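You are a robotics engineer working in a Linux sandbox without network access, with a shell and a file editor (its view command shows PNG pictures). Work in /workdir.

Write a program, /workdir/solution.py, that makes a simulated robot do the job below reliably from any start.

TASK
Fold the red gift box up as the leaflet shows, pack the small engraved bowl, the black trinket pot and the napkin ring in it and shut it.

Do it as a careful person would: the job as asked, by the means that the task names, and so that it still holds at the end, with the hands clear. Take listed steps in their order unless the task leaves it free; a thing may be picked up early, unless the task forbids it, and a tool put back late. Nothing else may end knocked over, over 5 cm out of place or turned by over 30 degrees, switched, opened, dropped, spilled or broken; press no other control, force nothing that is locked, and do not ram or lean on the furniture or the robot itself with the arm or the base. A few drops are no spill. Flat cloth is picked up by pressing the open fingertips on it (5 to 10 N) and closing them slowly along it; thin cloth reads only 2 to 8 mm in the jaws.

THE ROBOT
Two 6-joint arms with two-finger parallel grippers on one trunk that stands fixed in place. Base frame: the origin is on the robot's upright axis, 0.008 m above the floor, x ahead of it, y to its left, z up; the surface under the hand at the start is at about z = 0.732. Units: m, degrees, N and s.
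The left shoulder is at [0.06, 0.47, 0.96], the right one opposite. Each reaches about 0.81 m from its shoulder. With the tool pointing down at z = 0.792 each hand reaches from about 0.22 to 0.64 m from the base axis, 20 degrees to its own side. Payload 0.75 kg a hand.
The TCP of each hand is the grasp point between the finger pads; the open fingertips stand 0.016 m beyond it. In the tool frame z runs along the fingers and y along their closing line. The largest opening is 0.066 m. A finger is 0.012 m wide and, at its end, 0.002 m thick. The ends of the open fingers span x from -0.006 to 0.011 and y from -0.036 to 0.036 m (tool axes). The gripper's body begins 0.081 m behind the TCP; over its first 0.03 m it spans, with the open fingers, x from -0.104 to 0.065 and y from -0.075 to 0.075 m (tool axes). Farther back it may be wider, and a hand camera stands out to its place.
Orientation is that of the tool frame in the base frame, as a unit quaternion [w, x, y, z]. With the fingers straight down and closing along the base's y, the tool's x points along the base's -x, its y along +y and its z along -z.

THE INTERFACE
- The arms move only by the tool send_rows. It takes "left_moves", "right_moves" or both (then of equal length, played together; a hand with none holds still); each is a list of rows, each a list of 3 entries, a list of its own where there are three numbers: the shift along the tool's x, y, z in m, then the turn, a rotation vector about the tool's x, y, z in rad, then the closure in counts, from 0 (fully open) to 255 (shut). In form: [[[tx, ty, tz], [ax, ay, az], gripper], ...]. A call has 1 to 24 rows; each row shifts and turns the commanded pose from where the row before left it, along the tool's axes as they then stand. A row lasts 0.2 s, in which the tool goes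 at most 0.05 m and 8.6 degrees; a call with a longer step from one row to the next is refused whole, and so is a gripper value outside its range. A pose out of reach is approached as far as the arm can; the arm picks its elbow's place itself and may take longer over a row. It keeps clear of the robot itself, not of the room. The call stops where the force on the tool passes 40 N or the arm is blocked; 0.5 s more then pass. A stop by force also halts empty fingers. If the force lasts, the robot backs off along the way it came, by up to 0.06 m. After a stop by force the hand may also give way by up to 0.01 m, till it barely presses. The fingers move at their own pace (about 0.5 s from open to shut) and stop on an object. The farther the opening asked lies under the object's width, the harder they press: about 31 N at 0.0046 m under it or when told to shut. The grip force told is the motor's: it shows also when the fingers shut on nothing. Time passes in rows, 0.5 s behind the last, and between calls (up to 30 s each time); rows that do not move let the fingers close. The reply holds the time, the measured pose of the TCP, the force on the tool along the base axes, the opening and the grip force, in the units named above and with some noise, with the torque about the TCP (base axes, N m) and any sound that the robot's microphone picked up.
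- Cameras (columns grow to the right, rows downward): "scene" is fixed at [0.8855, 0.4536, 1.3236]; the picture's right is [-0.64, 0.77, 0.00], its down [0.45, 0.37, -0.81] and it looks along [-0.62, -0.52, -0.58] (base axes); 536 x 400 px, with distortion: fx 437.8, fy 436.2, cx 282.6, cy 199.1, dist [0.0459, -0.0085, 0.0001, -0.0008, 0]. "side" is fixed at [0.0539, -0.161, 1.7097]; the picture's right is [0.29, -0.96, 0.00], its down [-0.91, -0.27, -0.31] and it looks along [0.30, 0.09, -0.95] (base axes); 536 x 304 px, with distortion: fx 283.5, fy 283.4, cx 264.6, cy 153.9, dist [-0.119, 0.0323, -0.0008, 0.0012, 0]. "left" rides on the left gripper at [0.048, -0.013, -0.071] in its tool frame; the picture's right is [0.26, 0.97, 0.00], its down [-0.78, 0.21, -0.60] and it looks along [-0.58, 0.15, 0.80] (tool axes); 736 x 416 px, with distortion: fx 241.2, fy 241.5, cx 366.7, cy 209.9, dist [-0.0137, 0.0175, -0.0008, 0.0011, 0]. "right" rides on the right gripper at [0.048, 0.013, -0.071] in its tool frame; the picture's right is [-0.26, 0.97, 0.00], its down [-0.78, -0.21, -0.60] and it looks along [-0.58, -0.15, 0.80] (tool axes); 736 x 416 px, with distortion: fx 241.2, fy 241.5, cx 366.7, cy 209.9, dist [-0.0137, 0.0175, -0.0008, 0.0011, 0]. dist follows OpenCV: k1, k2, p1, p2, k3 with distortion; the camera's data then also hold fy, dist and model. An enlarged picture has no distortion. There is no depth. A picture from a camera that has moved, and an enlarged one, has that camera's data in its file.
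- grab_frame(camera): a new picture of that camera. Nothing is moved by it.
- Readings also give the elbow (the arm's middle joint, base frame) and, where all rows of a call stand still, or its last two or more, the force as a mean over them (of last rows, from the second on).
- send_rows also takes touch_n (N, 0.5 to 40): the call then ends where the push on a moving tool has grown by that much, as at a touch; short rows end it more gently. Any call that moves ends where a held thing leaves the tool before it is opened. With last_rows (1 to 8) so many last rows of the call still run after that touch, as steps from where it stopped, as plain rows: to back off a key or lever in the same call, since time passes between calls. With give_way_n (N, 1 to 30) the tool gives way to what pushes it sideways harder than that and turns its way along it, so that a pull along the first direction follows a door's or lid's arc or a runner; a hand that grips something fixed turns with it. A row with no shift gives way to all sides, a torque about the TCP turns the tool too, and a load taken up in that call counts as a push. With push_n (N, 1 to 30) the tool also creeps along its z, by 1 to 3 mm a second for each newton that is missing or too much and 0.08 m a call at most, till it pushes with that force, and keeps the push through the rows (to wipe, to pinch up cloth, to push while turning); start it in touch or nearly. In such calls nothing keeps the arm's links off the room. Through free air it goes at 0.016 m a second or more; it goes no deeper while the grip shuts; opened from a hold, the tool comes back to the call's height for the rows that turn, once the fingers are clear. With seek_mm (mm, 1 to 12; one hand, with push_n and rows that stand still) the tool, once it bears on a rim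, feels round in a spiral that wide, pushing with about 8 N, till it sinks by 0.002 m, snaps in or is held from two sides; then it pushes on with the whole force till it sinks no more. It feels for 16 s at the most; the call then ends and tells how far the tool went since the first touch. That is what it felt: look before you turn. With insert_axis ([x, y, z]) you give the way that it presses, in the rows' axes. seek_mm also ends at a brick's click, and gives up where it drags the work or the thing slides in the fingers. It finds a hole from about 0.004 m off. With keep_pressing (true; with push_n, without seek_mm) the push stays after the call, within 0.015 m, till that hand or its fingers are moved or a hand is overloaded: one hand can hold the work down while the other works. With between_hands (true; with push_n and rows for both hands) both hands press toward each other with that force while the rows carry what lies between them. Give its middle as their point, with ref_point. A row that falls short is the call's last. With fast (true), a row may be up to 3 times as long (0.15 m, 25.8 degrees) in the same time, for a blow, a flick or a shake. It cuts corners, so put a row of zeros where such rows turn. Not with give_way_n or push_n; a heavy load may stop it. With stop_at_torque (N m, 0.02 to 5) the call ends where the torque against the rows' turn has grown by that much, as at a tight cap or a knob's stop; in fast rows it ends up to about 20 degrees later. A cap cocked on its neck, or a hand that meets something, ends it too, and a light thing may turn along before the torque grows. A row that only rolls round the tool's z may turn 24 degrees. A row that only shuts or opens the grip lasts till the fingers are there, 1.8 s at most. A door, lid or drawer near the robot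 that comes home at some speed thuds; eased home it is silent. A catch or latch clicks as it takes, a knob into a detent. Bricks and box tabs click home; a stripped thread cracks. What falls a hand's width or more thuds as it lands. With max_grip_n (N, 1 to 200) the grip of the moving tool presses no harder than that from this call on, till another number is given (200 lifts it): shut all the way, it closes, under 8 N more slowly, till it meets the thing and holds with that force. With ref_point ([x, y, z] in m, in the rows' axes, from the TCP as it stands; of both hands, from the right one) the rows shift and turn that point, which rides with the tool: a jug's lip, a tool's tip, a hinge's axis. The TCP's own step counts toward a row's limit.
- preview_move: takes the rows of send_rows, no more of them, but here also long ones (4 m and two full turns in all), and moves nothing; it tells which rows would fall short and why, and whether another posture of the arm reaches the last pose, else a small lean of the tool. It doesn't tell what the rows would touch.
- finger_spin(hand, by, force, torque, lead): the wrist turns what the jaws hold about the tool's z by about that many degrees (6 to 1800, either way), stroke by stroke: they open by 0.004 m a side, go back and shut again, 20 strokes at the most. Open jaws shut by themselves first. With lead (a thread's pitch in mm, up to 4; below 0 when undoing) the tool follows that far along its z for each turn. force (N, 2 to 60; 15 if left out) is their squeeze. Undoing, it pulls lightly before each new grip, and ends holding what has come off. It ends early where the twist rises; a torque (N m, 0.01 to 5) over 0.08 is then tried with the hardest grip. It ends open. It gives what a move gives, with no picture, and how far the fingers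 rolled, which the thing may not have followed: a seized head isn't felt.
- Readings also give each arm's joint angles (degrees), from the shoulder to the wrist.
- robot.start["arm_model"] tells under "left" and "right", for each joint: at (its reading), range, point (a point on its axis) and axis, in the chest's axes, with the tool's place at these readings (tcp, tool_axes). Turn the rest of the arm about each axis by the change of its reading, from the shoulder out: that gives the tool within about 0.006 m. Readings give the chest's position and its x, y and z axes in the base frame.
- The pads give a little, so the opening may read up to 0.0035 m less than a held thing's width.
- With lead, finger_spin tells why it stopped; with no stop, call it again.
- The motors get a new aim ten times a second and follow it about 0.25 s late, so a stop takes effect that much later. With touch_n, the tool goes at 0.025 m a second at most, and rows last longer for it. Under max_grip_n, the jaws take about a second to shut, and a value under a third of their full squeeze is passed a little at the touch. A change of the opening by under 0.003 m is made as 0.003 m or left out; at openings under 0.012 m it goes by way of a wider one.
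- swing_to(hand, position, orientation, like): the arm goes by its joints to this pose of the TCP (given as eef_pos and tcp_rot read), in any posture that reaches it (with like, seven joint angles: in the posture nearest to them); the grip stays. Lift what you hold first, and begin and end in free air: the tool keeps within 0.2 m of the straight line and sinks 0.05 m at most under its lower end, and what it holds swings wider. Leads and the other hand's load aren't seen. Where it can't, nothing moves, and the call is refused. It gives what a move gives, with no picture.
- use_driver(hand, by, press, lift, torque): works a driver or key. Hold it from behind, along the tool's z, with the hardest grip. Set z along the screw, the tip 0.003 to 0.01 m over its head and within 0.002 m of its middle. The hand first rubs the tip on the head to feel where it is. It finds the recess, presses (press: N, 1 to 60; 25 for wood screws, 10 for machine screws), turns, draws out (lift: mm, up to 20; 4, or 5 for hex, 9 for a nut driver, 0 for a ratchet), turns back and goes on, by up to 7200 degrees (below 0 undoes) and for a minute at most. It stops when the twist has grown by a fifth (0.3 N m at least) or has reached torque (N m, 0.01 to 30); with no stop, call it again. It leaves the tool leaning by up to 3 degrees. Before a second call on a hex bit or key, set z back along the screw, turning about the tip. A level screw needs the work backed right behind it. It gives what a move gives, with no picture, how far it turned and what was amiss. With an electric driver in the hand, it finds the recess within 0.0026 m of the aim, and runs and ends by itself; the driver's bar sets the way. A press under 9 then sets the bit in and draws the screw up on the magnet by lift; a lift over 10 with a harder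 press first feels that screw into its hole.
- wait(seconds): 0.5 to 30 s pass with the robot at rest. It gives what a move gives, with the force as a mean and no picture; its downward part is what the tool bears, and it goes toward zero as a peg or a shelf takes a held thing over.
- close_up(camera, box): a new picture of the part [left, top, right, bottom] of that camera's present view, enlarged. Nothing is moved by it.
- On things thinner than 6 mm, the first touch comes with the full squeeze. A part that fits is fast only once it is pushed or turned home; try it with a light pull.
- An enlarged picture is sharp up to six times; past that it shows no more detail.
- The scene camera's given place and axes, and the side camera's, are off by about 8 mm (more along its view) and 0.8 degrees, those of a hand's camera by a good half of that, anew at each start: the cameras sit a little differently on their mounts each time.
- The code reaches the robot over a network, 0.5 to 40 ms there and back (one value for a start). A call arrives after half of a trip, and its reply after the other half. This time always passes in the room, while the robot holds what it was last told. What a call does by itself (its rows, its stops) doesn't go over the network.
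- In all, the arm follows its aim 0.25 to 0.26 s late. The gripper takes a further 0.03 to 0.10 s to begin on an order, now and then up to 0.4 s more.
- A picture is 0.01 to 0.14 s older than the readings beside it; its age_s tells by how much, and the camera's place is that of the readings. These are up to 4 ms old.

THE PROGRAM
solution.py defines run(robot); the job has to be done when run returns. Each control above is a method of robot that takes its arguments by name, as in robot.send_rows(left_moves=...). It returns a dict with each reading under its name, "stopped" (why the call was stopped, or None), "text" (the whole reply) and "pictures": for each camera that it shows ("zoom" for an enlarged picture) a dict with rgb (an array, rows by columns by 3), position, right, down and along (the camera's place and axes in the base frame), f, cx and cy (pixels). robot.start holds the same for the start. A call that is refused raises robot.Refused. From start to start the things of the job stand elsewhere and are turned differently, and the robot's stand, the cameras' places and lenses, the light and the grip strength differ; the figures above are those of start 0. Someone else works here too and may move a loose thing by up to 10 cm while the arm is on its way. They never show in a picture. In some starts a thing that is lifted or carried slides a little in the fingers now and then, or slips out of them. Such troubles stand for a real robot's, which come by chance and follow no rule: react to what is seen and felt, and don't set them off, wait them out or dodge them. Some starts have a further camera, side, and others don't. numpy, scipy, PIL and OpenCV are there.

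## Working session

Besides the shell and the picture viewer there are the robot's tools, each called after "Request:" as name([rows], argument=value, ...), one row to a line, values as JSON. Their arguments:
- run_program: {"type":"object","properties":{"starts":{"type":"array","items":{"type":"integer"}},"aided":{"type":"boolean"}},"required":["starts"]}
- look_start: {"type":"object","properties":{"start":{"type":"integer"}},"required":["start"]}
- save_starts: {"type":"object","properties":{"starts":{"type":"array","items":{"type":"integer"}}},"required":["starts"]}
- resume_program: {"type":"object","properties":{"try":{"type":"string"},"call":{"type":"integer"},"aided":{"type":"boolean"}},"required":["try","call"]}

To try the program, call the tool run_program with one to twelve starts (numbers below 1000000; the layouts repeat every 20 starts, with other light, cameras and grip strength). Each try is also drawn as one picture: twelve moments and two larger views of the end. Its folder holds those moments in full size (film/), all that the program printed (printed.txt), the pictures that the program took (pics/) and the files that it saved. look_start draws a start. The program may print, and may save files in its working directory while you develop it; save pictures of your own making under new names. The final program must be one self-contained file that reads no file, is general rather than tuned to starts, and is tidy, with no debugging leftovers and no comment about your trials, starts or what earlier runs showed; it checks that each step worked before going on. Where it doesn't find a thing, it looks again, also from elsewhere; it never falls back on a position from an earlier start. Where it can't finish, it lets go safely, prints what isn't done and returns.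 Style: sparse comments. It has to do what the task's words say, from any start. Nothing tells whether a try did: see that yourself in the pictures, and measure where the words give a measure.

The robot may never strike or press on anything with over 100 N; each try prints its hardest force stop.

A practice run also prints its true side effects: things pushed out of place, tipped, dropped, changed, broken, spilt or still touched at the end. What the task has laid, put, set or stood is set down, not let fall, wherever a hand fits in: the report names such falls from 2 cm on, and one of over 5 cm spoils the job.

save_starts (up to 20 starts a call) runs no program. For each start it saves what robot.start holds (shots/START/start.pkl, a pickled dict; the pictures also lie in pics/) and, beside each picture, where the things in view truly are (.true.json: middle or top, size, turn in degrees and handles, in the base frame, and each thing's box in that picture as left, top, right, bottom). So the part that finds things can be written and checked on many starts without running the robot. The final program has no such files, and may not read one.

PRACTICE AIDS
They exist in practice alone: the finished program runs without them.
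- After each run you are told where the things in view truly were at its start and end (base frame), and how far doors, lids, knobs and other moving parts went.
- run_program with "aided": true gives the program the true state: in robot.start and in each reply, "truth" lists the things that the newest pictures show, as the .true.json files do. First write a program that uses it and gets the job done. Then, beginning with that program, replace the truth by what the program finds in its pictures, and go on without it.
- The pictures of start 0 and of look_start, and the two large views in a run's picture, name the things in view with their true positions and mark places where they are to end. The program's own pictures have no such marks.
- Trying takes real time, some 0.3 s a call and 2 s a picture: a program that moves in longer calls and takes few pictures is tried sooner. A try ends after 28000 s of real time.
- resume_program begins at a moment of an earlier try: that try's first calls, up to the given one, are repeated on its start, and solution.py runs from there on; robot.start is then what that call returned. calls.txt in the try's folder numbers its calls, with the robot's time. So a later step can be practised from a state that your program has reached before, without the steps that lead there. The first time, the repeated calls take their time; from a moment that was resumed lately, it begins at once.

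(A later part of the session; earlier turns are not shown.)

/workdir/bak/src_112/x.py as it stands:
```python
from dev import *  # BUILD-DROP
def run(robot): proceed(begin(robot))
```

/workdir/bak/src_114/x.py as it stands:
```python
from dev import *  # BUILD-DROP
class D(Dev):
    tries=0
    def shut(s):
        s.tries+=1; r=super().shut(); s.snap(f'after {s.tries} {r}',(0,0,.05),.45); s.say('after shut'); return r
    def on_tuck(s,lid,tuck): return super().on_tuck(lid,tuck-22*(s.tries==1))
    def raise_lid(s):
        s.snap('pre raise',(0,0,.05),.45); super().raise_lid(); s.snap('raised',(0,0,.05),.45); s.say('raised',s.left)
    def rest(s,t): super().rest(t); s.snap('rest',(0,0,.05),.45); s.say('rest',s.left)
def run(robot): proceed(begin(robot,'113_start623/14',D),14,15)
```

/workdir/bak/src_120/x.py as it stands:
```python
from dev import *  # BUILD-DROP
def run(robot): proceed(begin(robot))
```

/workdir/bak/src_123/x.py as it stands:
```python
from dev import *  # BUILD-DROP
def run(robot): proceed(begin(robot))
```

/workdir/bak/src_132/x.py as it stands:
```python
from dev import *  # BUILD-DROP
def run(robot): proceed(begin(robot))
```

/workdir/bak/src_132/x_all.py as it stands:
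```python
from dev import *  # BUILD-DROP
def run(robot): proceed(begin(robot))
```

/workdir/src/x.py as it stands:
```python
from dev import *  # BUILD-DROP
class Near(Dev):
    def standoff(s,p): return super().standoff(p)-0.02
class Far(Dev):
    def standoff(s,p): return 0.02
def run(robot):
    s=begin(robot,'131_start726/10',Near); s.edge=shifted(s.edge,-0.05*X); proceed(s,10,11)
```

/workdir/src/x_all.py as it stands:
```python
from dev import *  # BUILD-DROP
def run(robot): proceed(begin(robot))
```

Request:
resume_program(try="131_start726", call=445, aided=true)

```text
start 726: the program ran to its end; ended at 1082 s after 103 calls; force stops 0; side effects: none; picture: runs/134_start726/film.png
truly, at the start (base frame, m): red gift box middle [0.381, 0.123, 0.739], turned -1.0 degrees; small engraved bowl middle [0.375, -0.149, 0.75], turned -117.0 degrees; red gift box inside top [0.381, 0.125, 0.741], turned -1.0 degrees; black trinket pot middle [0.471, -0.169, 0.749], turned 127.0 degrees; napkin ring middle [0.579, -0.065, 0.75], turned -116.0 degrees; red gift box left side middle [0.257, 0.125, 0.739], turned to 0.0 degrees (shut 90.0, open 0.0); red gift box front wall middle [0.379, 0.01, 0.739], turned to -0.0 degrees (shut 90.0, open 0.0); red gift box back wall middle [0.382, 0.237, 0.739], turned to -0.0 degrees (shut 90.0, open 0.0); red gift box left front ear middle [0.256, 0.012, 0.739], turned to -0.0 degrees (shut 90.0, open 0.0); red gift box left back ear middle [0.259, 0.237, 0.739], turned to 0.0 degrees (shut 90.0, open 0.0); red gift box wall top middle [0.379, -0.02, 0.739], turned to -0.0 degrees (shut 90.0, open 0.0); red gift box inner wall middle [0.379, -0.049, 0.739], turned to -0.0 degrees (shut 90.0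, open 0.0); red gift box right side middle [0.504, 0.122, 0.739], turned to 0.0 degrees (shut 90.0, open 0.0); red gift box right front ear middle [0.502, 0.01, 0.739], turned to -0.0 degrees (shut 90.0, open 0.0); red gift box right back ear middle [0.505, 0.235, 0.739], turned to 0.0 degrees (shut 90.0, open 0.0); red gift box lid middle [0.383, 0.345, 0.739], turned to 0.0 degrees (shut 90.0, open 0.0)
truly, at the end (base frame, m): red gift box middle [0.38, -0.1, 0.739], turned 1.0 degrees; small engraved bowl middle [0.376, -0.36, 0.75], turned -115.0 degrees; red gift box inside top [0.38, -0.098, 0.741], turned 1.0 degrees; black trinket pot middle [0.473, -0.359, 0.749], turned 128.0 degrees; napkin ring middle [0.554, -0.449, 0.75], turned -116.0 degrees; red gift box back wall middle [0.378, 0.014, 0.739], turned to -0.0 degrees (shut 90.0, open 0.0); red gift box lid middle [0.377, 0.122, 0.739], turned to 0.0 degrees (shut 90.0, open 0.0); red gift box left back ear middle [0.312, -0.015, 0.766], turned to 85.2 degrees (shut 90.0, open 0.0); red gift box right back ear middle [0.446, -0.017, 0.766], turned to 92.5 degrees (shut 90.0, open 0.0); red gift box right lid wing middle [0.468, 0.126, 0.76], turned to 93.8 degrees (shut 90.0, open 0.0); red gift box left lid wing middle [0.286, 0.124, 0.76], turned to 93.0 degrees (shut 90.0, open 0.0); red gift box lid flap middle [0.376, 0.225, 0.739], turned to 0.1 degrees (shut 90.0, open 0.0); red gift box left side middle [0.283, -0.101, 0.766], turned to 90.2 degrees (shut 90.0, open 0.0); red gift box right side middle [0.477, -0.099, 0.766], turned to 89.2 degrees (shut 90.0, open 0.0); red gift box inner wall middle [0.38, -0.179, 0.766], turned to 89.8 degrees (shut 90.0, open 0.0); red gift box wall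 top middle [0.381, -0.183, 0.792], turned to 89.5 degrees (shut 90.0, open 0.0)
truly, parts that move: red gift box left side turns from 90 (shut) to 0 (open) degrees: 0 at the start, 0 to 146.6 on the way, 90.2 at the end; red gift box front wall turns from 90 (shut) to 0 (open) degrees: -0 at the start, -0 to 90.5 on the way, 89.5 at the end; red gift box back wall turns from 90 (shut) to 0 (open) degrees: -0 at the start, -0.8 to 1.8 on the way, -0 at the end; red gift box left front ear turns from 90 (shut) to 0 (open) degrees: -0 at the start, -27.9 to 146.4 on the way, 89.6 at the end; red gift box left back ear turns from 90 (shut) to 0 (open) degrees: 0 at the start, -27.9 to 145.8 on the way, 85.2 at the end; red gift box wall top turns from 90 (shut) to 0 (open) degrees: -0 at the start, -1.4 to 101.6 on the way, 89.5 at the end; red gift box inner wall turns from 90 (shut) to 0 (open) degrees: -0 at the start, -0 to 100 on the way, 89.8 at the end; red gift box right side turns from 90 (shut) to 0 (open) degrees: 0 at the start, 0 to 142.9 on the way, 89.2 at the end
REACH left hand row 1 (row 1: the arm would meet the robot's body; short by 0.003 m and 0.0 degrees)
Trouble: a pose was out of reach
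REACH left hand row 11 (row 11: the arm would meet the robot's body; short by 0.013 m and 0.0 degrees)
Trouble: a pose was out of reach
END F=90 T=90
```

```bash
cd /workdir; sed -i "s|^    s=begin.*|    proceed(begin(robot,'131_start716/10',Far),10)|" src/x.py; tail -n 2 src/x.py; ./bb
```

```text
def run(robot):
    proceed(begin(robot,'131_start716/10',Far),10)
```

Request:
resume_program(try="131_start716", call=443, aided=true)

```text
start 716: the program ran to its end; ended at 1398 s after 228 calls; force stops 0; side effects: none; picture: runs/135_start716/film.png
truly, at the start (base frame, m): red gift box middle [0.346, 0.193, 0.745], turned -2.0 degrees; small engraved bowl middle [0.309, -0.2, 0.755], turned -93.0 degrees; red gift box inside top [0.346, 0.195, 0.747], turned -2.0 degrees; black trinket pot middle [0.556, -0.229, 0.756], turned 6.0 degrees; napkin ring middle [0.494, -0.062, 0.757], turned -151.0 degrees; red gift box inner wall middle [0.34, 0.021, 0.745], turned to -0.0 degrees (shut 90.0, open 0.0); red gift box wall top middle [0.341, 0.05, 0.745], turned to -0.0 degrees (shut 90.0, open 0.0); red gift box front wall middle [0.342, 0.08, 0.745], turned to -0.0 degrees (shut 90.0, open 0.0); red gift box left front ear middle [0.219, 0.085, 0.745], turned to -0.0 degrees (shut 90.0, open 0.0); red gift box left side middle [0.223, 0.198, 0.745], turned to 0.0 degrees (shut 90.0, open 0.0); red gift box right front ear middle [0.465, 0.076, 0.745], turned to -0.0 degrees (shut 90.0, open 0.0); red gift box right side middle [0.469, 0.189, 0.745], turned to 0.0 degrees (shut 90.0, open 0.0); red gift box back wall middle [0.35, 0.306, 0.745], turned to -0.0 degrees (shut 90.0, open 0.0); red gift box left back ear middle [0.227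, 0.31, 0.745], turned to 0.0 degrees (shut 90.0, open 0.0); red gift box right back ear middle [0.473, 0.301, 0.745], turned to 0.0 degrees (shut 90.0, open 0.0); red gift box lid middle [0.354, 0.414, 0.745], turned to 0.0 degrees (shut 90.0, open 0.0)
truly, at the end (base frame, m): red gift box middle [0.398, -0.114, 0.745], turned -1.0 degrees; small engraved bowl middle [0.4, -0.147, 0.758], turned -13.0 degrees; red gift box inside top [0.398, -0.113, 0.747], turned -1.0 degrees; black trinket pot middle [0.45, -0.088, 0.759], turned -24.0 degrees; napkin ring middle [0.345, -0.086, 0.76], turned 165.0 degrees; red gift box wall top middle [0.397, -0.198, 0.798], turned to 88.7 degrees (shut 90.0, open 0.0); red gift box left front ear middle [0.33, -0.197, 0.772], turned to 89.6 degrees (shut 90.0, open 0.0); red gift box front wall middle [0.397, -0.201, 0.772], turned to 89.5 degrees (shut 90.0, open 0.0); red gift box inner wall middle [0.397, -0.194, 0.772], turned to 90.6 degrees (shut 90.0, open 0.0); red gift box lid flap middle [0.397, -0.189, 0.775], turned to 86.9 degrees (shut 90.0, open 0.0); red gift box right front ear middle [0.465, -0.198, 0.772], turned to 89.6 degrees (shut 90.0, open 0.0); red gift box left side middle [0.301, -0.113, 0.772], turned to 89.6 degrees (shut 90.0, open 0.0); red gift box left lid wing middle [0.306, -0.109, 0.777], turned to 90.7 degrees (shut 90.0, open 0.0); red gift box lid middle [0.398, -0.107, 0.797], turned to 92.8 degrees (shut 90.0, open 0.0); red gift box right lid wing middle [0.49, -0.111, 0.777], turned to 91.5 degrees (shut 90.0, open 0.0); red gift box right side middle [0.495, -0.115, 0.772], turned to 89.6 degrees (shut 90.0, open 0.0)
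truly, parts that move: red gift box inner wall turns from 90 (shut) to 0 (open) degrees: -0 at the start, -0 to 112.6 on the way, 90.6 at the end; red gift box wall top turns from 90 (shut) to 0 (open) degrees: -0 at the start, -2 to 97.8 on the way, 88.7 at the end; red gift box front wall turns from 90 (shut) to 0 (open) degrees: -0 at the start, -0 to 90.5 on the way, 89.5 at the end; red gift box left front ear turns from 90 (shut) to 0 (open) degrees: -0 at the start, -28.4 to 147.7 on the way, 89.6 at the end; red gift box left side turns from 90 (shut) to 0 (open) degrees: 0 at the start, 0 to 147 on the way, 89.6 at the end; red gift box right front ear turns from 90 (shut) to 0 (open) degrees: -0 at the start, -23.6 to 151.2 on the way, 89.6 at the end; red gift box right side turns from 90 (shut) to 0 (open) degrees: 0 at the start, 0 to 144.8 on the way, 89.6 at the end; red gift box back wall turns from 90 (shut) to 0 (open) degrees: -0 at the start, -0.6 to 90.5 on the way, 87.6 at the end
END B=88 F=90 K=87 L=93 T=89
```

```bash
cd /workdir; cp src/x_all.py src/x.py; ./b 'range(20)' q 2>&1 | tr '\n' ';' | cut -c1-600; echo; rm -f log.txt; ./bfinal; cp solution.py bak/final_136.py; mkdir -p bak/src_136; cp src/*.py bak/src_136/; diff bak/final_132.py solution.py; awk 'length>130' solution.py | wc -l; grep -n -E "open\(|pickle|truth|imwrite" solution.py
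```

```text
0 rows 4694;1 rows 4809;2 rows 4805;3 rows 4718;4 rows 4748;5 rows 4739;6 rows 4737;7 rows 4803;8 rows 4677;9 rows 4795;10 rows 4786;11 rows 4784;12 rows 4723;13 rows 4721;14 rows 4813;15 rows 4554;16 rows 4798;17 rows 4776;18 rows 4700;19 rows 4789;

1721 solution.py
428c428
<         self.clicks = 0
---
>         self.clicks = self.cramped = 0
435a436
>         self.cramped += "robot's body" in reply["text"]
1477a1479,1484
>     def standoff(self, point):
>         """The extra room that the left hand needs at this point, since the robot keeps clear of itself by its readings."""
>         T = tool(point, -Z, -X)
>         misread = (T - self.left.chain.fk(self.left.posture(T)))[0, 3]
>         return min(0.02, max(0.0, misread) + 0.008 * self.cramped)
> 
1482a1490,1491
>         if touch is not None:
>             x += self.standoff(touch + [x, y, self.table])
1673c1682
<         lost = False
---
>         lost, self.cramped = False, 0
0
```

Request:
run_program(starts=[740,741,742,743,744,745,746,747,748,749])

```text
start 740: the program ran to its end; ended at 1366 s after 644 calls; force stops 0; side effects: none; picture: runs/136_start740/film.png
truly, at the start (base frame, m): red gift box middle [0.295, 0.002, 0.733], turned -30.0 degrees; small engraved bowl middle [0.301, -0.364, 0.745], turned 70.0 degrees; red gift box inside top [0.295, 0.003, 0.735], turned -30.0 degrees; black trinket pot middle [0.313, -0.259, 0.744], turned -58.0 degrees; napkin ring middle [0.484, -0.271, 0.744], turned -1.0 degrees; red gift box back wall middle [0.351, 0.1, 0.733], turned to -0.0 degrees (shut 90.0, open 0.0); red gift box right side middle [0.401, -0.06, 0.733], turned to 0.0 degrees (shut 90.0, open 0.0); red gift box right back ear middle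 [0.457, 0.038, 0.733], turned to 0.0 degrees (shut 90.0, open 0.0); red gift box front wall middle [0.238, -0.096, 0.733], turned to -0.0 degrees (shut 90.0, open 0.0); red gift box left side middle [0.188, 0.063, 0.733], turned to 0.0 degrees (shut 90.0, open 0.0); red gift box left back ear middle [0.244, 0.161, 0.733], turned to 0.0 degrees (shut 90.0, open 0.0); red gift box right front ear middle [0.345, -0.157, 0.733], turned to -0.0 degrees (shut 90.0, open 0.0); red gift box lid middle [0.405, 0.193, 0.733], turned to 0.0 degrees (shut 90.0, open 0.0); red gift box right lid wing middle [0.505, 0.14, 0.733], turned to 0.0 degrees (shut 90.0, open 0.0); red gift box wall top middle [0.223, -0.122, 0.733], turned to -0.0 degrees (shut 90.0, open 0.0); red gift box inner wall middle [0.208, -0.148, 0.733], turned to -0.0 degrees (shut 90.0, open 0.0)
truly, at the end (base frame, m): red gift box middle [0.388, -0.104, 0.733], turned -1.0 degrees; small engraved bowl middle [0.391, -0.138, 0.748], turned 75.0 degrees; red gift box inside top [0.388, -0.103, 0.735], turned -1.0 degrees; black trinket pot middle [0.443, -0.079, 0.747], turned -58.0 degrees; napkin ring middle [0.342, -0.08, 0.747], turned -46.0 degrees; red gift box wall top middle [0.386, -0.188, 0.786], turned to 90.5 degrees (shut 90.0, open 0.0); red gift box front wall middle [0.386, -0.191, 0.76], turned to 89.5 degrees (shut 90.0, open 0.0); red gift box inner wall middle [0.386, -0.184, 0.76], turned to 88.7 degrees (shut 90.0, open 0.0); red gift box lid flap middle [0.387, -0.18, 0.758], turned to 85.2 degrees (shut 90.0, open 0.0); red gift box right front ear middle [0.454, -0.189, 0.76], turned to 89.6 degrees (shut 90.0, open 0.0); red gift box left side middle [0.292, -0.103, 0.76], turned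 to 89.8 degrees (shut 90.0, open 0.0); red gift box left lid wing middle [0.297, -0.098, 0.762], turned to 91.8 degrees (shut 90.0, open 0.0); red gift box lid middle [0.388, -0.097, 0.783], turned to 94.6 degrees (shut 90.0, open 0.0); red gift box right lid wing middle [0.48, -0.102, 0.762], turned to 91.3 degrees (shut 90.0, open 0.0); red gift box right side middle [0.485, -0.106, 0.76], turned to 89.7 degrees (shut 90.0, open 0.0); red gift box left back ear middle [0.323, -0.02, 0.76], turned to 89.5 degrees (shut 90.0, open 0.0)
truly, parts that move: red gift box back wall turns from 90 (shut) to 0 (open) degrees: -0 at the start, -1.7 to 90.5 on the way, 87.8 at the end; red gift box right side turns from 90 (shut) to 0 (open) degrees: 0 at the start, 0 to 143.3 on the way, 89.7 at the end; red gift box right back ear turns from 90 (shut) to 0 (open) degrees: 0 at the start, -19.6 to 152.5 on the way, 89.5 at the end; red gift box front wall turns from 90 (shut) to 0 (open) degrees: -0 at the start, -0 to 90.5 on the way, 89.5 at the end; red gift box left side turns from 90 (shut) to 0 (open) degrees: 0 at the start, 0 to 146.6 on the way, 89.8 at the end; red gift box left back ear turns from 90 (shut) to 0 (open) degrees: 0 at the start, -27.9 to 146.2 on the way, 89.5 at the end; red gift box right front ear turns from 90 (shut) to 0 (open) degrees: -0 at the start, -19.6 to 150 on the way, 89.6 at the end; red gift box lid turns from 90 (shut) to 0 (open) degrees: 0 at the start, -1 to 94.6 on the way, 94.6 at the end

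start 741: the program ran to its end; ended at 1405 s after 671 calls; force stops 0; side effects: none; picture: runs/136_start741/film.png
truly, at the start (base frame, m): red gift box middle [0.401, 0.247, 0.734], turned -5.0 degrees; small engraved bowl middle [0.317, -0.11, 0.745], turned -143.0 degrees; red gift box inside top [0.401, 0.249, 0.736], turned -5.0 degrees; black trinket pot middle [0.453, -0.038, 0.745], turned 44.0 degrees; napkin ring middle [0.551, -0.142, 0.744], turned -174.0 degrees; red gift box front wall middle [0.39, 0.134, 0.734], turned to -0.0 degrees (shut 90.0, open 0.0); red gift box wall top middle [0.387, 0.105, 0.734], turned to -0.0 degrees (shut 90.0, open 0.0); red gift box left side middle [0.278, 0.259, 0.734], turned to 0.0 degrees (shut 90.0, open 0.0); red gift box left front ear middle [0.268, 0.147, 0.734], turned to -0.0 degrees (shut 90.0, open 0.0); red gift box inner wall middle [0.384, 0.075, 0.734], turned to -0.0 degrees (shut 90.0, open 0.0); red gift box right side middle [0.523, 0.235, 0.734], turned to 0.0 degrees (shut 90.0, open 0.0); red gift box right front ear middle [0.512, 0.123, 0.734], turned to -0.0 degrees (shut 90.0, open 0.0); red gift box back wall middle [0.411, 0.36, 0.734], turned to -0.0 degrees (shut 90.0, open 0.0); red gift box left back ear middle [0.289, 0.371, 0.734], turned to 0.0 degrees (shut 90.0, open 0.0); red gift box right back ear middle [0.534, 0.347, 0.734], turned to 0.0 degrees (shut 90.0, open 0.0); red gift box lid middle [0.422, 0.467, 0.734], turned to 0.0 degrees (shut 90.0, open 0.0)
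truly, at the end (base frame, m): red gift box middle [0.381, -0.11, 0.734], turned 1.0 degrees; small engraved bowl middle [0.38, -0.139, 0.748], turned 135.0 degrees; red gift box inside top [0.381, -0.109, 0.736], turned 1.0 degrees; black trinket pot middle [0.332, -0.086, 0.748], turned 45.0 degrees; napkin ring middle [0.429, -0.085, 0.747], turned -173.0 degrees; red gift box wall top middle [0.382, -0.194, 0.787], turned to 91.2 degrees (shut 90.0, open 0.0); red gift box left front ear middle [0.314, -0.194, 0.761], turned to 89.6 degrees (shut 90.0, open 0.0); red gift box front wall middle [0.382, -0.197, 0.761], turned to 89.5 degrees (shut 90.0, open 0.0); red gift box lid flap middle [0.381, -0.186, 0.766], turned to 87.6 degrees (shut 90.0, open 0.0); red gift box inner wall middle [0.382, -0.19, 0.761], turned to 88.0 degrees (shut 90.0, open 0.0); red gift box right front ear middle [0.449, -0.193, 0.761], turned to 89.6 degrees (shut 90.0, open 0.0); red gift box left lid wing middle [0.289, -0.108, 0.767], turned to 92.2 degrees (shut 90.0, open 0.0); red gift box left side middle [0.284, -0.111, 0.761], turned to 89.6 degrees (shut 90.0, open 0.0); red gift box lid middle [0.381, -0.103, 0.788], turned to 92.0 degrees (shut 90.0, open 0.0); red gift box right lid wing middle [0.472, -0.106, 0.767], turned to 92.5 degrees (shut 90.0, open 0.0); red gift box right side middle [0.477, -0.109, 0.761], turned to 89.6 degrees (shut 90.0, open 0.0)
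truly, parts that move: red gift box front wall turns from 90 (shut) to 0 (open) degrees: -0 at the start, -0 to 90.5 on the way, 89.5 at the end; red gift box wall top turns from 90 (shut) to 0 (open) degrees: -0 at the start, -0 to 109.1 on the way, 91.2 at the end; red gift box left side turns from 90 (shut) to 0 (open) degrees: 0 at the start, 0 to 146.6 on the way, 89.6 at the end; red gift box left front ear turns from 90 (shut) to 0 (open) degrees: -0 at the start, -27.9 to 146.9 on the way, 89.6 at the end; red gift box inner wall turns from 90 (shut) to 0 (open) degrees: -0 at the start, -0 to 110.2 on the way, 88 at the end; red gift box right side turns from 90 (shut) to 0 (open) degrees: 0 at the start, 0 to 144.3 on the way, 89.6 at the end; red gift box right front ear turns from 90 (shut) to 0 (open) degrees: -0 at the start, -22.2 to 149.4 on the way, 89.6 at the end; red gift box back wall turns from 90 (shut) to 0 (open) degrees: -0 at the start, -0.8 to 90.5 on the way, 87.6 at the end

start 742: the program ran to its end; ended at 1420 s after 686 calls; force stops 0; side effects: none; picture: runs/136_start742/film.png
truly, at the start (base frame, m): red gift box middle [0.28, 0.073, 0.733], turned 25.0 degrees; small engraved bowl middle [0.276, -0.232, 0.744], turned -70.0 degrees; red gift box inside top [0.28, 0.074, 0.735], turned 25.0 degrees; black trinket pot middle [0.346, -0.168, 0.744], turned -177.0 degrees; napkin ring middle [0.534, -0.166, 0.744], turned -121.0 degrees; red gift box front wall middle [0.329, -0.029, 0.733], turned to -0.0 degrees (shut 90.0, open 0.0); red gift box back wall middle [0.232, 0.175, 0.733], turned to -0.0 degrees (shut 90.0, open 0.0); red gift box left side middle [0.169, 0.02, 0.733], turned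 to 0.0 degrees (shut 90.0, open 0.0); red gift box right side middle [0.391, 0.126, 0.733], turned to 0.0 degrees (shut 90.0, open 0.0); red gift box wall top middle [0.342, -0.056, 0.733], turned to -0.0 degrees (shut 90.0, open 0.0); red gift box left front ear middle [0.218, -0.082, 0.733], turned to -0.0 degrees (shut 90.0, open 0.0); red gift box right front ear middle [0.44, 0.024, 0.733], turned to -0.0 degrees (shut 90.0, open 0.0); red gift box inner wall middle [0.354, -0.083, 0.733], turned to -0.0 degrees (shut 90.0, open 0.0); red gift box left back ear middle [0.121, 0.122, 0.733], turned to 0.0 degrees (shut 90.0, open 0.0); red gift box right back ear middle [0.343, 0.227, 0.733], turned to 0.0 degrees (shut 90.0, open 0.0); red gift box lid middle [0.185, 0.273, 0.733], turned to -0.0 degrees (shut 90.0, open 0.0)
truly, at the end (base frame, m): red gift box middle [0.386, -0.11, 0.733], turned 0.0 degrees; small engraved bowl middle [0.386, -0.142, 0.747], turned -90.0 degrees; red gift box inside top [0.386, -0.108, 0.735], turned 0.0 degrees; black trinket pot middle [0.335, -0.085, 0.747], turned 134.0 degrees; napkin ring middle [0.438, -0.084, 0.747], turned 59.0 degrees; red gift box wall top middle [0.386, -0.194, 0.786], turned to 90.3 degrees (shut 90.0, open 0.0); red gift box left front ear middle [0.318, -0.194, 0.76], turned to 89.6 degrees (shut 90.0, open 0.0); red gift box front wall middle [0.386, -0.197, 0.76], turned to 89.5 degrees (shut 90.0, open 0.0); red gift box inner wall middle [0.386, -0.19, 0.76], turned to 89.0 degrees (shut 90.0, open 0.0); red gift box lid flap middle [0.386, -0.186, 0.758], turned to 86.2 degrees (shut 90.0, open 0.0); red gift box right front ear middle [0.453, -0.194, 0.76], turned to 89.6 degrees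 (shut 90.0, open 0.0); red gift box left side middle [0.289, -0.11, 0.76], turned to 89.6 degrees (shut 90.0, open 0.0); red gift box left lid wing middle [0.294, -0.106, 0.762], turned to 91.7 degrees (shut 90.0, open 0.0); red gift box lid middle [0.386, -0.104, 0.783], turned to 93.8 degrees (shut 90.0, open 0.0); red gift box right lid wing middle [0.477, -0.106, 0.762], turned to 91.6 degrees (shut 90.0, open 0.0); red gift box right side middle [0.482, -0.11, 0.76], turned to 89.6 degrees (shut 90.0, open 0.0)
truly, parts that move: red gift box front wall turns from 90 (shut) to 0 (open) degrees: -0 at the start, -0 to 90.5 on the way, 89.5 at the end; red gift box back wall turns from 90 (shut) to 0 (open) degrees: -0 at the start, -1.2 to 90.5 on the way, 88.6 at the end; red gift box left side turns from 90 (shut) to 0 (open) degrees: 0 at the start, 0 to 146.8 on the way, 89.6 at the end; red gift box right side turns from 90 (shut) to 0 (open) degrees: 0 at the start, 0 to 144.6 on the way, 89.6 at the end; red gift box wall top turns from 90 (shut) to 0 (open) degrees: -0 at the start, -0.5 to 101.5 on the way, 90.3 at the end; red gift box left front ear turns from 90 (shut) to 0 (open) degrees: -0 at the start, -27.9 to 146.3 on the way, 89.6 at the end; red gift box right front ear turns from 90 (shut) to 0 (open) degrees: -0 at the start, -23.2 to 148.5 on the way, 89.6 at the end; red gift box inner wall turns from 90 (shut) to 0 (open) degrees: -0 at the start, -0 to 110 on the way, 89 at the end
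Trouble: a thing isn't where it was

start 743: the program ran to its end; ended at 1358 s after 653 calls; force stops 0; side effects: none; picture: runs/136_start743/film.png
truly, at the start (base frame, m): red gift box middle [0.365, 0.044, 0.741], turned 23.0 degrees; small engraved bowl middle [0.287, -0.183, 0.751], turned -107.0 degrees; red gift box inside top [0.364, 0.046, 0.742], turned 23.0 degrees; black trinket pot middle [0.549, -0.193, 0.751], turned -62.0 degrees; napkin ring middle [0.323, -0.278, 0.751], turned -165.0 degrees; red gift box front wall middle [0.409, -0.06, 0.741], turned to -0.0 degrees (shut 90.0, open 0.0); red gift box left side middle [0.251, -0.003, 0.741], turned to 0.0 degrees (shut 90.0, open 0.0); red gift box back wall middle [0.321, 0.149, 0.741], turned to -0.0 degrees (shut 90.0, open 0.0); red gift box right side middle [0.478, 0.092, 0.741], turned to 0.0 degrees (shut 90.0, open 0.0); red gift box wall top middle [0.42, -0.088, 0.741], turned to -0.0 degrees (shut 90.0, open 0.0); red gift box left front ear middle [0.295, -0.107, 0.741], turned to -0.0 degrees (shut 90.0, open 0.0); red gift box left back ear middle [0.208, 0.1, 0.741], turned to 0.0 degrees (shut 90.0, open 0.0); red gift box inner wall middle [0.432, -0.115, 0.741], turned to -0.0 degrees (shut 90.0, open 0.0); red gift box right front ear middle [0.522, -0.012, 0.741], turned to -0.0 degrees (shut 90.0, open 0.0); red gift box right back ear middle [0.434, 0.196, 0.741], turned to 0.0 degrees (shut 90.0, open 0.0); red gift box lid middle [0.279, 0.248, 0.741], turned to -0.0 degrees (shut 90.0, open 0.0)
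truly, at the end (base frame, m): red gift box middle [0.382, -0.112, 0.741], turned 0.0 degrees; small engraved bowl middle [0.381, -0.143, 0.754], turned -117.0 degrees; red gift box inside top [0.382, -0.11, 0.742], turned 0.0 degrees; black trinket pot middle [0.333, -0.086, 0.754], turned -106.0 degrees; napkin ring middle [0.433, -0.086, 0.754], turned 175.0 degrees; red gift box wall top middle [0.382, -0.196, 0.794], turned to 91.1 degrees (shut 90.0, open 0.0); red gift box left front ear middle [0.315, -0.196, 0.767], turned to 89.6 degrees (shut 90.0, open 0.0); red gift box front wall middle [0.382, -0.199, 0.768], turned to 89.5 degrees (shut 90.0, open 0.0); red gift box inner wall middle [0.382, -0.192, 0.768], turned to 88.2 degrees (shut 90.0, open 0.0); red gift box lid flap middle [0.382, -0.187, 0.771], turned to 87.2 degrees (shut 90.0, open 0.0); red gift box right front ear middle [0.45, -0.195, 0.768], turned to 89.6 degrees (shut 90.0, open 0.0); red gift box left lid wing middle [0.291, -0.109, 0.773], turned to 92.1 degrees (shut 90.0, open 0.0); red gift box left side middle [0.286, -0.113, 0.768], turned to 90.1 degrees (shut 90.0, open 0.0); red gift box lid middle [0.382, -0.105, 0.794], turned to 92.5 degrees (shut 90.0, open 0.0); red gift box right lid wing middle [0.473, -0.108, 0.773], turned to 93.7 degrees (shut 90.0, open 0.0); red gift box right side middle [0.479, -0.112, 0.768], turned to 89.6 degrees (shut 90.0, open 0.0)
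truly, parts that move: red gift box front wall turns from 90 (shut) to 0 (open) degrees: -0 at the start, -0 to 90.5 on the way, 89.5 at the end; red gift box left side turns from 90 (shut) to 0 (open) degrees: 0 at the start, 0 to 145 on the way, 90.1 at the end; red gift box back wall turns from 90 (shut) to 0 (open) degrees: -0 at the start, -0.9 to 90.5 on the way, 87.6 at the end; red gift box right side turns from 90 (shut) to 0 (open) degrees: 0 at the start, 0 to 145.2 on the way, 89.6 at the end; red gift box wall top turns from 90 (shut) to 0 (open) degrees: -0 at the start, -0 to 101.4 on the way, 91.1 at the end; red gift box left front ear turns from 90 (shut) to 0 (open) degrees: -0 at the start, -24.2 to 147.4 on the way, 89.6 at the end; red gift box left back ear turns from 90 (shut) to 0 (open) degrees: 0 at the start, -24.2 to 146.1 on the way, 89.5 at the end; red gift box inner wall turns from 90 (shut) to 0 (open) degrees: -0 at the start, -0 to 107.7 on the way, 88.2 at the end

start 744: the program ran to its end; ended at 1388 s after 669 calls; force stops 0; side effects: none; picture: runs/136_start744/film.png
truly, at the start (base frame, m): red gift box middle [0.415, 0.158, 0.745], turned 16.0 degrees; small engraved bowl middle [0.299, -0.177, 0.756], turned -69.0 degrees; red gift box inside top [0.414, 0.16, 0.746], turned 16.0 degrees; black trinket pot middle [0.413, -0.122, 0.754], turned -136.0 degrees; napkin ring middle [0.62, -0.077, 0.755], turned -170.0 degrees; red gift box left side middle [0.296, 0.124, 0.745], turned to 0.0 degrees (shut 90.0, open 0.0); red gift box left back ear middle [0.265, 0.232, 0.745], turned to 0.0 degrees (shut 90.0, open 0.0); red gift box left front ear middle [0.327, 0.016, 0.745], turned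 to -0.0 degrees (shut 90.0, open 0.0); red gift box back wall middle [0.384, 0.267, 0.745], turned to -0.0 degrees (shut 90.0, open 0.0); red gift box front wall middle [0.446, 0.049, 0.745], turned to -0.0 degrees (shut 90.0, open 0.0); red gift box inner wall middle [0.462, -0.008, 0.745], turned to -0.0 degrees (shut 90.0, open 0.0); red gift box wall top middle [0.454, 0.02, 0.745], turned to -0.0 degrees (shut 90.0, open 0.0); red gift box left lid wing middle [0.245, 0.343, 0.745], turned to 0.0 degrees (shut 90.0, open 0.0); red gift box right side middle [0.533, 0.192, 0.745], turned to 0.0 degrees (shut 90.0, open 0.0); red gift box lid middle [0.354, 0.371, 0.745], turned to 0.0 degrees (shut 90.0, open 0.0); red gift box right back ear middle [0.502, 0.3, 0.745], turned to 0.0 degrees (shut 90.0, open 0.0)
truly, at the end (base frame, m): red gift box middle [0.381, -0.113, 0.745], turned -1.0 degrees; small engraved bowl middle [0.387, -0.147, 0.759], turned 23.0 degrees; red gift box inside top [0.381, -0.112, 0.746], turned -1.0 degrees; black trinket pot middle [0.336, -0.088, 0.757], turned 179.0 degrees; napkin ring middle [0.435, -0.088, 0.758], turned -172.0 degrees; red gift box wall top middle [0.38, -0.197, 0.798], turned to 90.2 degrees (shut 90.0, open 0.0); red gift box left front ear middle [0.313, -0.196, 0.772], turned to 89.6 degrees (shut 90.0, open 0.0); red gift box front wall middle [0.38, -0.2, 0.772], turned to 89.5 degrees (shut 90.0, open 0.0); red gift box inner wall middle [0.38, -0.193, 0.772], turned to 89.0 degrees (shut 90.0, open 0.0); red gift box lid flap middle [0.38, -0.189, 0.775], turned to 87.0 degrees (shut 90.0, open 0.0); red gift box right front ear middle [0.448, -0.198, 0.772], turned to 89.6 degrees (shut 90.0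, open 0.0); red gift box left lid wing middle [0.29, -0.108, 0.777], turned to 91.9 degrees (shut 90.0, open 0.0); red gift box left side middle [0.285, -0.112, 0.772], turned to 89.8 degrees (shut 90.0, open 0.0); red gift box lid middle [0.382, -0.106, 0.797], turned to 92.7 degrees (shut 90.0, open 0.0); red gift box right lid wing middle [0.472, -0.111, 0.777], turned to 93.9 degrees (shut 90.0, open 0.0); red gift box right side middle [0.478, -0.115, 0.772], turned to 89.6 degrees (shut 90.0, open 0.0)
truly, parts that move: red gift box left side turns from 90 (shut) to 0 (open) degrees: 0 at the start, 0 to 145.5 on the way, 89.8 at the end; red gift box left back ear turns from 90 (shut) to 0 (open) degrees: 0 at the start, -25.8 to 145.3 on the way, 89.5 at the end; red gift box left front ear turns from 90 (shut) to 0 (open) degrees: -0 at the start, -25.8 to 145.9 on the way, 89.6 at the end; red gift box back wall turns from 90 (shut) to 0 (open) degrees: -0 at the start, -1 to 90.5 on the way, 87.6 at the end; red gift box front wall turns from 90 (shut) to 0 (open) degrees: -0 at the start, -0 to 90.5 on the way, 89.5 at the end; red gift box inner wall turns from 90 (shut) to 0 (open) degrees: -0 at the start, -0 to 110.9 on the way, 89 at the end; red gift box wall top turns from 90 (shut) to 0 (open) degrees: -0 at the start, -2.2 to 99.8 on the way, 90.2 at the end; red gift box left lid wing turns from 90 (shut) to 0 (open) degrees: 0 at the start, 0 to 158.1 on the way, 91.9 at the end

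start 745: the program ran to its end; ended at 1435 s after 694 calls; force stops 0; side effects: none; picture: runs/136_start745/film.png
truly, at the start (base frame, m): red gift box middle [0.385, 0.131, 0.737], turned 20.0 degrees; small engraved bowl middle [0.328, -0.196, 0.748], turned -96.0 degrees; red gift box inside top [0.384, 0.133, 0.739], turned 20.0 degrees; black trinket pot middle [0.518, -0.184, 0.747], turned -34.0 degrees; napkin ring middle [0.526, -0.094, 0.749], turned 7.0 degrees; red gift box left side middle [0.269, 0.089, 0.737], turned to 0.0 degrees (shut 90.0, open 0.0); red gift box back wall middle [0.346, 0.237, 0.737], turned to -0.0 degrees (shut 90.0, open 0.0); red gift box left back ear middle [0.231, 0.194, 0.737], turned to 0.0 degrees (shut 90.0, open 0.0); red gift box front wall middle [0.424, 0.025, 0.737], turned to -0.0 degrees (shut 90.0, open 0.0); red gift box left front ear middle [0.308, -0.017, 0.737], turned to -0.0 degrees (shut 90.0, open 0.0); red gift box wall top middle [0.434, -0.003, 0.737], turned to -0.0 degrees (shut 90.0, open 0.0); red gift box right side middle [0.5, 0.173, 0.737], turned to 0.0 degrees (shut 90.0, open 0.0); red gift box right back ear middle [0.462, 0.279, 0.737], turned to 0.0 degrees (shut 90.0, open 0.0); red gift box inner wall middle [0.444, -0.031, 0.737], turned to -0.0 degrees (shut 90.0, open 0.0); red gift box lid middle [0.309, 0.339, 0.737], turned to 0.0 degrees (shut 90.0, open 0.0); red gift box left lid wing middle [0.202, 0.303, 0.737], turned to 0.0 degrees (shut 90.0, open 0.0)
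truly, at the end (base frame, m): red gift box middle [0.39, -0.106, 0.737], turned -1.0 degrees; small engraved bowl middle [0.391, -0.137, 0.751], turned -14.0 degrees; red gift box inside top [0.39, -0.104, 0.739], turned -1.0 degrees; black trinket pot middle [0.442, -0.082, 0.75], turned -20.0 degrees; napkin ring middle [0.34, -0.075, 0.752], turned -37.0 degrees; red gift box wall top middle [0.388, -0.189, 0.79], turned to 88.4 degrees (shut 90.0, open 0.0); red gift box left front ear middle [0.321, -0.188, 0.764], turned to 89.6 degrees (shut 90.0, open 0.0); red gift box front wall middle [0.388, -0.193, 0.764], turned to 89.5 degrees (shut 90.0, open 0.0); red gift box inner wall middle [0.388, -0.186, 0.764], turned to 90.8 degrees (shut 90.0, open 0.0); red gift box lid flap middle [0.388, -0.181, 0.766], turned to 86.8 degrees (shut 90.0, open 0.0); red gift box right front ear middle [0.456, -0.191, 0.764], turned to 89.6 degrees (shut 90.0, open 0.0); red gift box left side middle [0.293, -0.104, 0.764], turned to 89.6 degrees (shut 90.0, open 0.0); red gift box left lid wing middle [0.299, -0.1, 0.769], turned to 93.8 degrees (shut 90.0, open 0.0); red gift box lid middle [0.39, -0.099, 0.789], turned to 93.0 degrees (shut 90.0, open 0.0); red gift box right lid wing middle [0.48, -0.104, 0.769], turned to 96.0 degrees (shut 90.0, open 0.0); red gift box right side middle [0.487, -0.108, 0.764], turned to 89.6 degrees (shut 90.0, open 0.0)
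truly, parts that move: red gift box left side turns from 90 (shut) to 0 (open) degrees: 0 at the start, 0 to 146.7 on the way, 89.6 at the end; red gift box back wall turns from 90 (shut) to 0 (open) degrees: -0 at the start, -0.5 to 90.5 on the way, 87.8 at the end; red gift box left back ear turns from 90 (shut) to 0 (open) degrees: 0 at the start, -27.9 to 147 on the way, 89.5 at the end; red gift box front wall turns from 90 (shut) to 0 (open) degrees: -0 at the start, -0 to 90.5 on the way, 89.5 at the end; red gift box left front ear turns from 90 (shut) to 0 (open) degrees: -0 at the start, -27.9 to 147 on the way, 89.6 at the end; red gift box wall top turns from 90 (shut) to 0 (open) degrees: -0 at the start, -0.7 to 97.4 on the way, 88.4 at the end; red gift box right side turns from 90 (shut) to 0 (open) degrees: 0 at the start, 0 to 146.7 on the way, 89.6 at the end; red gift box right back ear turns from 90 (shut) to 0 (open) degrees: 0 at the start, -27.9 to 157 on the way, 90.6 at the end

start 746: the program ran to its end; ended at 1457 s after 691 calls; force stops 1, the hardest at 40 N; side effects: none; picture: runs/136_start746/film.png
truly, at the start (base frame, m): red gift box middle [0.381, 0.123, 0.739], turned -1.0 degrees; small engraved bowl middle [0.375, -0.149, 0.75], turned -117.0 degrees; red gift box inside top [0.381, 0.125, 0.741], turned -1.0 degrees; black trinket pot middle [0.471, -0.169, 0.749], turned 127.0 degrees; napkin ring middle [0.579, -0.065, 0.75], turned -116.0 degrees; red gift box back wall middle [0.382, 0.237, 0.739], turned to -0.0 degrees (shut 90.0, open 0.0); red gift box right side middle [0.504, 0.122, 0.739], turned to 0.0 degrees (shut 90.0, open 0.0); red gift box left side middle [0.257, 0.125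, 0.739], turned to 0.0 degrees (shut 90.0, open 0.0); red gift box front wall middle [0.379, 0.01, 0.739], turned to -0.0 degrees (shut 90.0, open 0.0); red gift box right back ear middle [0.505, 0.234, 0.739], turned to 0.0 degrees (shut 90.0, open 0.0); red gift box inner wall middle [0.379, -0.049, 0.739], turned to -0.0 degrees (shut 90.0, open 0.0); red gift box left back ear middle [0.259, 0.237, 0.739], turned to 0.0 degrees (shut 90.0, open 0.0); red gift box wall top middle [0.379, -0.02, 0.739], turned to -0.0 degrees (shut 90.0, open 0.0); red gift box right front ear middle [0.502, 0.009, 0.739], turned to -0.0 degrees (shut 90.0, open 0.0); red gift box left front ear middle [0.256, 0.012, 0.739], turned to -0.0 degrees (shut 90.0, open 0.0); red gift box lid middle [0.383, 0.345, 0.739], turned to 0.0 degrees (shut 90.0, open 0.0)
truly, at the end (base frame, m): red gift box middle [0.383, -0.103, 0.739], turned 1.0 degrees; small engraved bowl middle [0.39, -0.135, 0.753], turned -22.0 degrees; red gift box inside top [0.383, -0.101, 0.741], turned 1.0 degrees; black trinket pot middle [0.334, -0.079, 0.752], turned 84.0 degrees; napkin ring middle [0.434, -0.076, 0.753], turned -145.0 degrees; red gift box wall top middle [0.385, -0.186, 0.792], turned to 88.9 degrees (shut 90.0, open 0.0); red gift box left front ear middle [0.318, -0.188, 0.766], turned to 89.6 degrees (shut 90.0, open 0.0); red gift box front wall middle [0.385, -0.19, 0.766], turned to 89.5 degrees (shut 90.0, open 0.0); red gift box inner wall middle [0.385, -0.183, 0.766], turned to 90.3 degrees (shut 90.0, open 0.0); red gift box lid flap middle [0.385, -0.178, 0.769], turned to 87.1 degrees (shut 90.0, open 0.0); red gift box right front ear middle [0.452, -0.185, 0.766], turned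 to 89.6 degrees (shut 90.0, open 0.0); red gift box left lid wing middle [0.292, -0.101, 0.771], turned to 93.1 degrees (shut 90.0, open 0.0); red gift box left side middle [0.286, -0.105, 0.766], turned to 89.6 degrees (shut 90.0, open 0.0); red gift box lid middle [0.383, -0.096, 0.792], turned to 92.6 degrees (shut 90.0, open 0.0); red gift box right lid wing middle [0.474, -0.097, 0.771], turned to 93.2 degrees (shut 90.0, open 0.0); red gift box right side middle [0.48, -0.101, 0.766], turned to 89.6 degrees (shut 90.0, open 0.0)
truly, parts that move: red gift box back wall turns from 90 (shut) to 0 (open) degrees: -0 at the start, -3.1 to 90.5 on the way, 87.6 at the end; red gift box right side turns from 90 (shut) to 0 (open) degrees: 0 at the start, 0 to 143.8 on the way, 89.6 at the end; red gift box left side turns from 90 (shut) to 0 (open) degrees: 0 at the start, 0 to 145.4 on the way, 89.6 at the end; red gift box front wall turns from 90 (shut) to 0 (open) degrees: -0 at the start, -0 to 90.5 on the way, 89.5 at the end; red gift box right back ear turns from 90 (shut) to 0 (open) degrees: 0 at the start, -20.9 to 148.4 on the way, 89.5 at the end; red gift box inner wall turns from 90 (shut) to 0 (open) degrees: -0 at the start, -0 to 108.9 on the way, 90.3 at the end; red gift box left back ear turns from 90 (shut) to 0 (open) degrees: 0 at the start, -25.5 to 154.4 on the way, 89.5 at the end; red gift box wall top turns from 90 (shut) to 0 (open) degrees: -0 at the start, -0 to 101.9 on the way, 88.9 at the end
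Trouble: a thing isn't where it was

start 747: the program ran to its end; ended at 1391 s after 670 calls; force stops 0; side effects: none; picture: runs/136_start747/film.png
truly, at the start (base frame, m): red gift box middle [0.428, 0.134, 0.751], turned 0.0 degrees; small engraved bowl middle [0.379, -0.136, 0.761], turned -74.0 degrees; red gift box inside top [0.428, 0.136, 0.752], turned 0.0 degrees; black trinket pot middle [0.472, -0.155, 0.761], turned -124.0 degrees; napkin ring middle [0.607, -0.096, 0.761], turned -65.0 degrees; red gift box left side middle [0.305, 0.133, 0.751], turned to 0.0 degrees (shut 90.0, open 0.0); red gift box left back ear middle [0.304, 0.246, 0.751], turned to 0.0 degrees (shut 90.0, open 0.0); red gift box left front ear middle [0.306, 0.021, 0.751], turned to -0.0 degrees (shut 90.0, open 0.0); red gift box back wall middle [0.427, 0.247, 0.751], turned to -0.0 degrees (shut 90.0, open 0.0); red gift box front wall middle [0.429, 0.021, 0.751], turned to -0.0 degrees (shut 90.0, open 0.0); red gift box wall top middle [0.429, -0.009, 0.751], turned to -0.0 degrees (shut 90.0, open 0.0); red gift box inner wall middle [0.429, -0.038, 0.751], turned to -0.0 degrees (shut 90.0, open 0.0); red gift box left lid wing middle [0.314, 0.358, 0.751], turned to 0.0 degrees (shut 90.0, open 0.0); red gift box right side middle [0.551, 0.135, 0.751], turned to 0.0 degrees (shut 90.0, open 0.0); red gift box lid middle [0.426, 0.355, 0.751], turned to 0.0 degrees (shut 90.0, open 0.0); red gift box right back ear middle [0.55, 0.248, 0.751], turned to 0.0 degrees (shut 90.0, open 0.0)
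truly, at the end (base frame, m): red gift box middle [0.387, -0.101, 0.751], turned 0.0 degrees; small engraved bowl middle [0.391, -0.131, 0.764], turned 15.0 degrees; red gift box inside top [0.387, -0.099, 0.752], turned 0.0 degrees; black trinket pot middle [0.34, -0.075, 0.764], turned -168.0 degrees; napkin ring middle [0.436, -0.075, 0.764], turned -6.0 degrees; red gift box wall top middle [0.386, -0.184, 0.804], turned to 90.1 degrees (shut 90.0, open 0.0); red gift box left front ear middle [0.319, -0.184, 0.778], turned to 89.6 degrees (shut 90.0, open 0.0); red gift box front wall middle [0.386, -0.188, 0.777], turned to 89.5 degrees (shut 90.0, open 0.0); red gift box inner wall middle [0.386, -0.18, 0.778], turned to 89.2 degrees (shut 90.0, open 0.0); red gift box lid flap middle [0.386, -0.176, 0.775], turned to 86.0 degrees (shut 90.0, open 0.0); red gift box right front ear middle [0.454, -0.184, 0.777], turned to 89.6 degrees (shut 90.0, open 0.0); red gift box left side middle [0.29, -0.1, 0.777], turned to 89.6 degrees (shut 90.0, open 0.0); red gift box left lid wing middle [0.296, -0.096, 0.78], turned to 93.4 degrees (shut 90.0, open 0.0); red gift box lid middle [0.387, -0.094, 0.8], turned to 93.9 degrees (shut 90.0, open 0.0); red gift box right lid wing middle [0.477, -0.097, 0.78], turned to 95.2 degrees (shut 90.0, open 0.0); red gift box right side middle [0.483, -0.101, 0.777], turned to 89.6 degrees (shut 90.0, open 0.0)
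truly, parts that move: red gift box left side turns from 90 (shut) to 0 (open) degrees: 0 at the start, 0 to 145.7 on the way, 89.6 at the end; red gift box left back ear turns from 90 (shut) to 0 (open) degrees: 0 at the start, -26.2 to 146.1 on the way, 89.5 at the end; red gift box left front ear turns from 90 (shut) to 0 (open) degrees: -0 at the start, -26.2 to 145.8 on the way, 89.6 at the end; red gift box back wall turns from 90 (shut) to 0 (open) degrees: -0 at the start, -1 to 90.5 on the way, 88.4 at the end; red gift box front wall turns from 90 (shut) to 0 (open) degrees: -0 at the start, -0 to 90.5 on the way, 89.5 at the end; red gift box wall top turns from 90 (shut) to 0 (open) degrees: -0 at the start, -0 to 108 on the way, 90.1 at the end; red gift box inner wall turns from 90 (shut) to 0 (open) degrees: -0 at the start, -0 to 103.5 on the way, 89.2 at the end; red gift box left lid wing turns from 90 (shut) to 0 (open) degrees: 0 at the start, 0 to 160.5 on the way, 93.4 at the end

start 748: the program ran to its end; ended at 1415 s after 693 calls; force stops 0; side effects: none; picture: runs/136_start748/film.png
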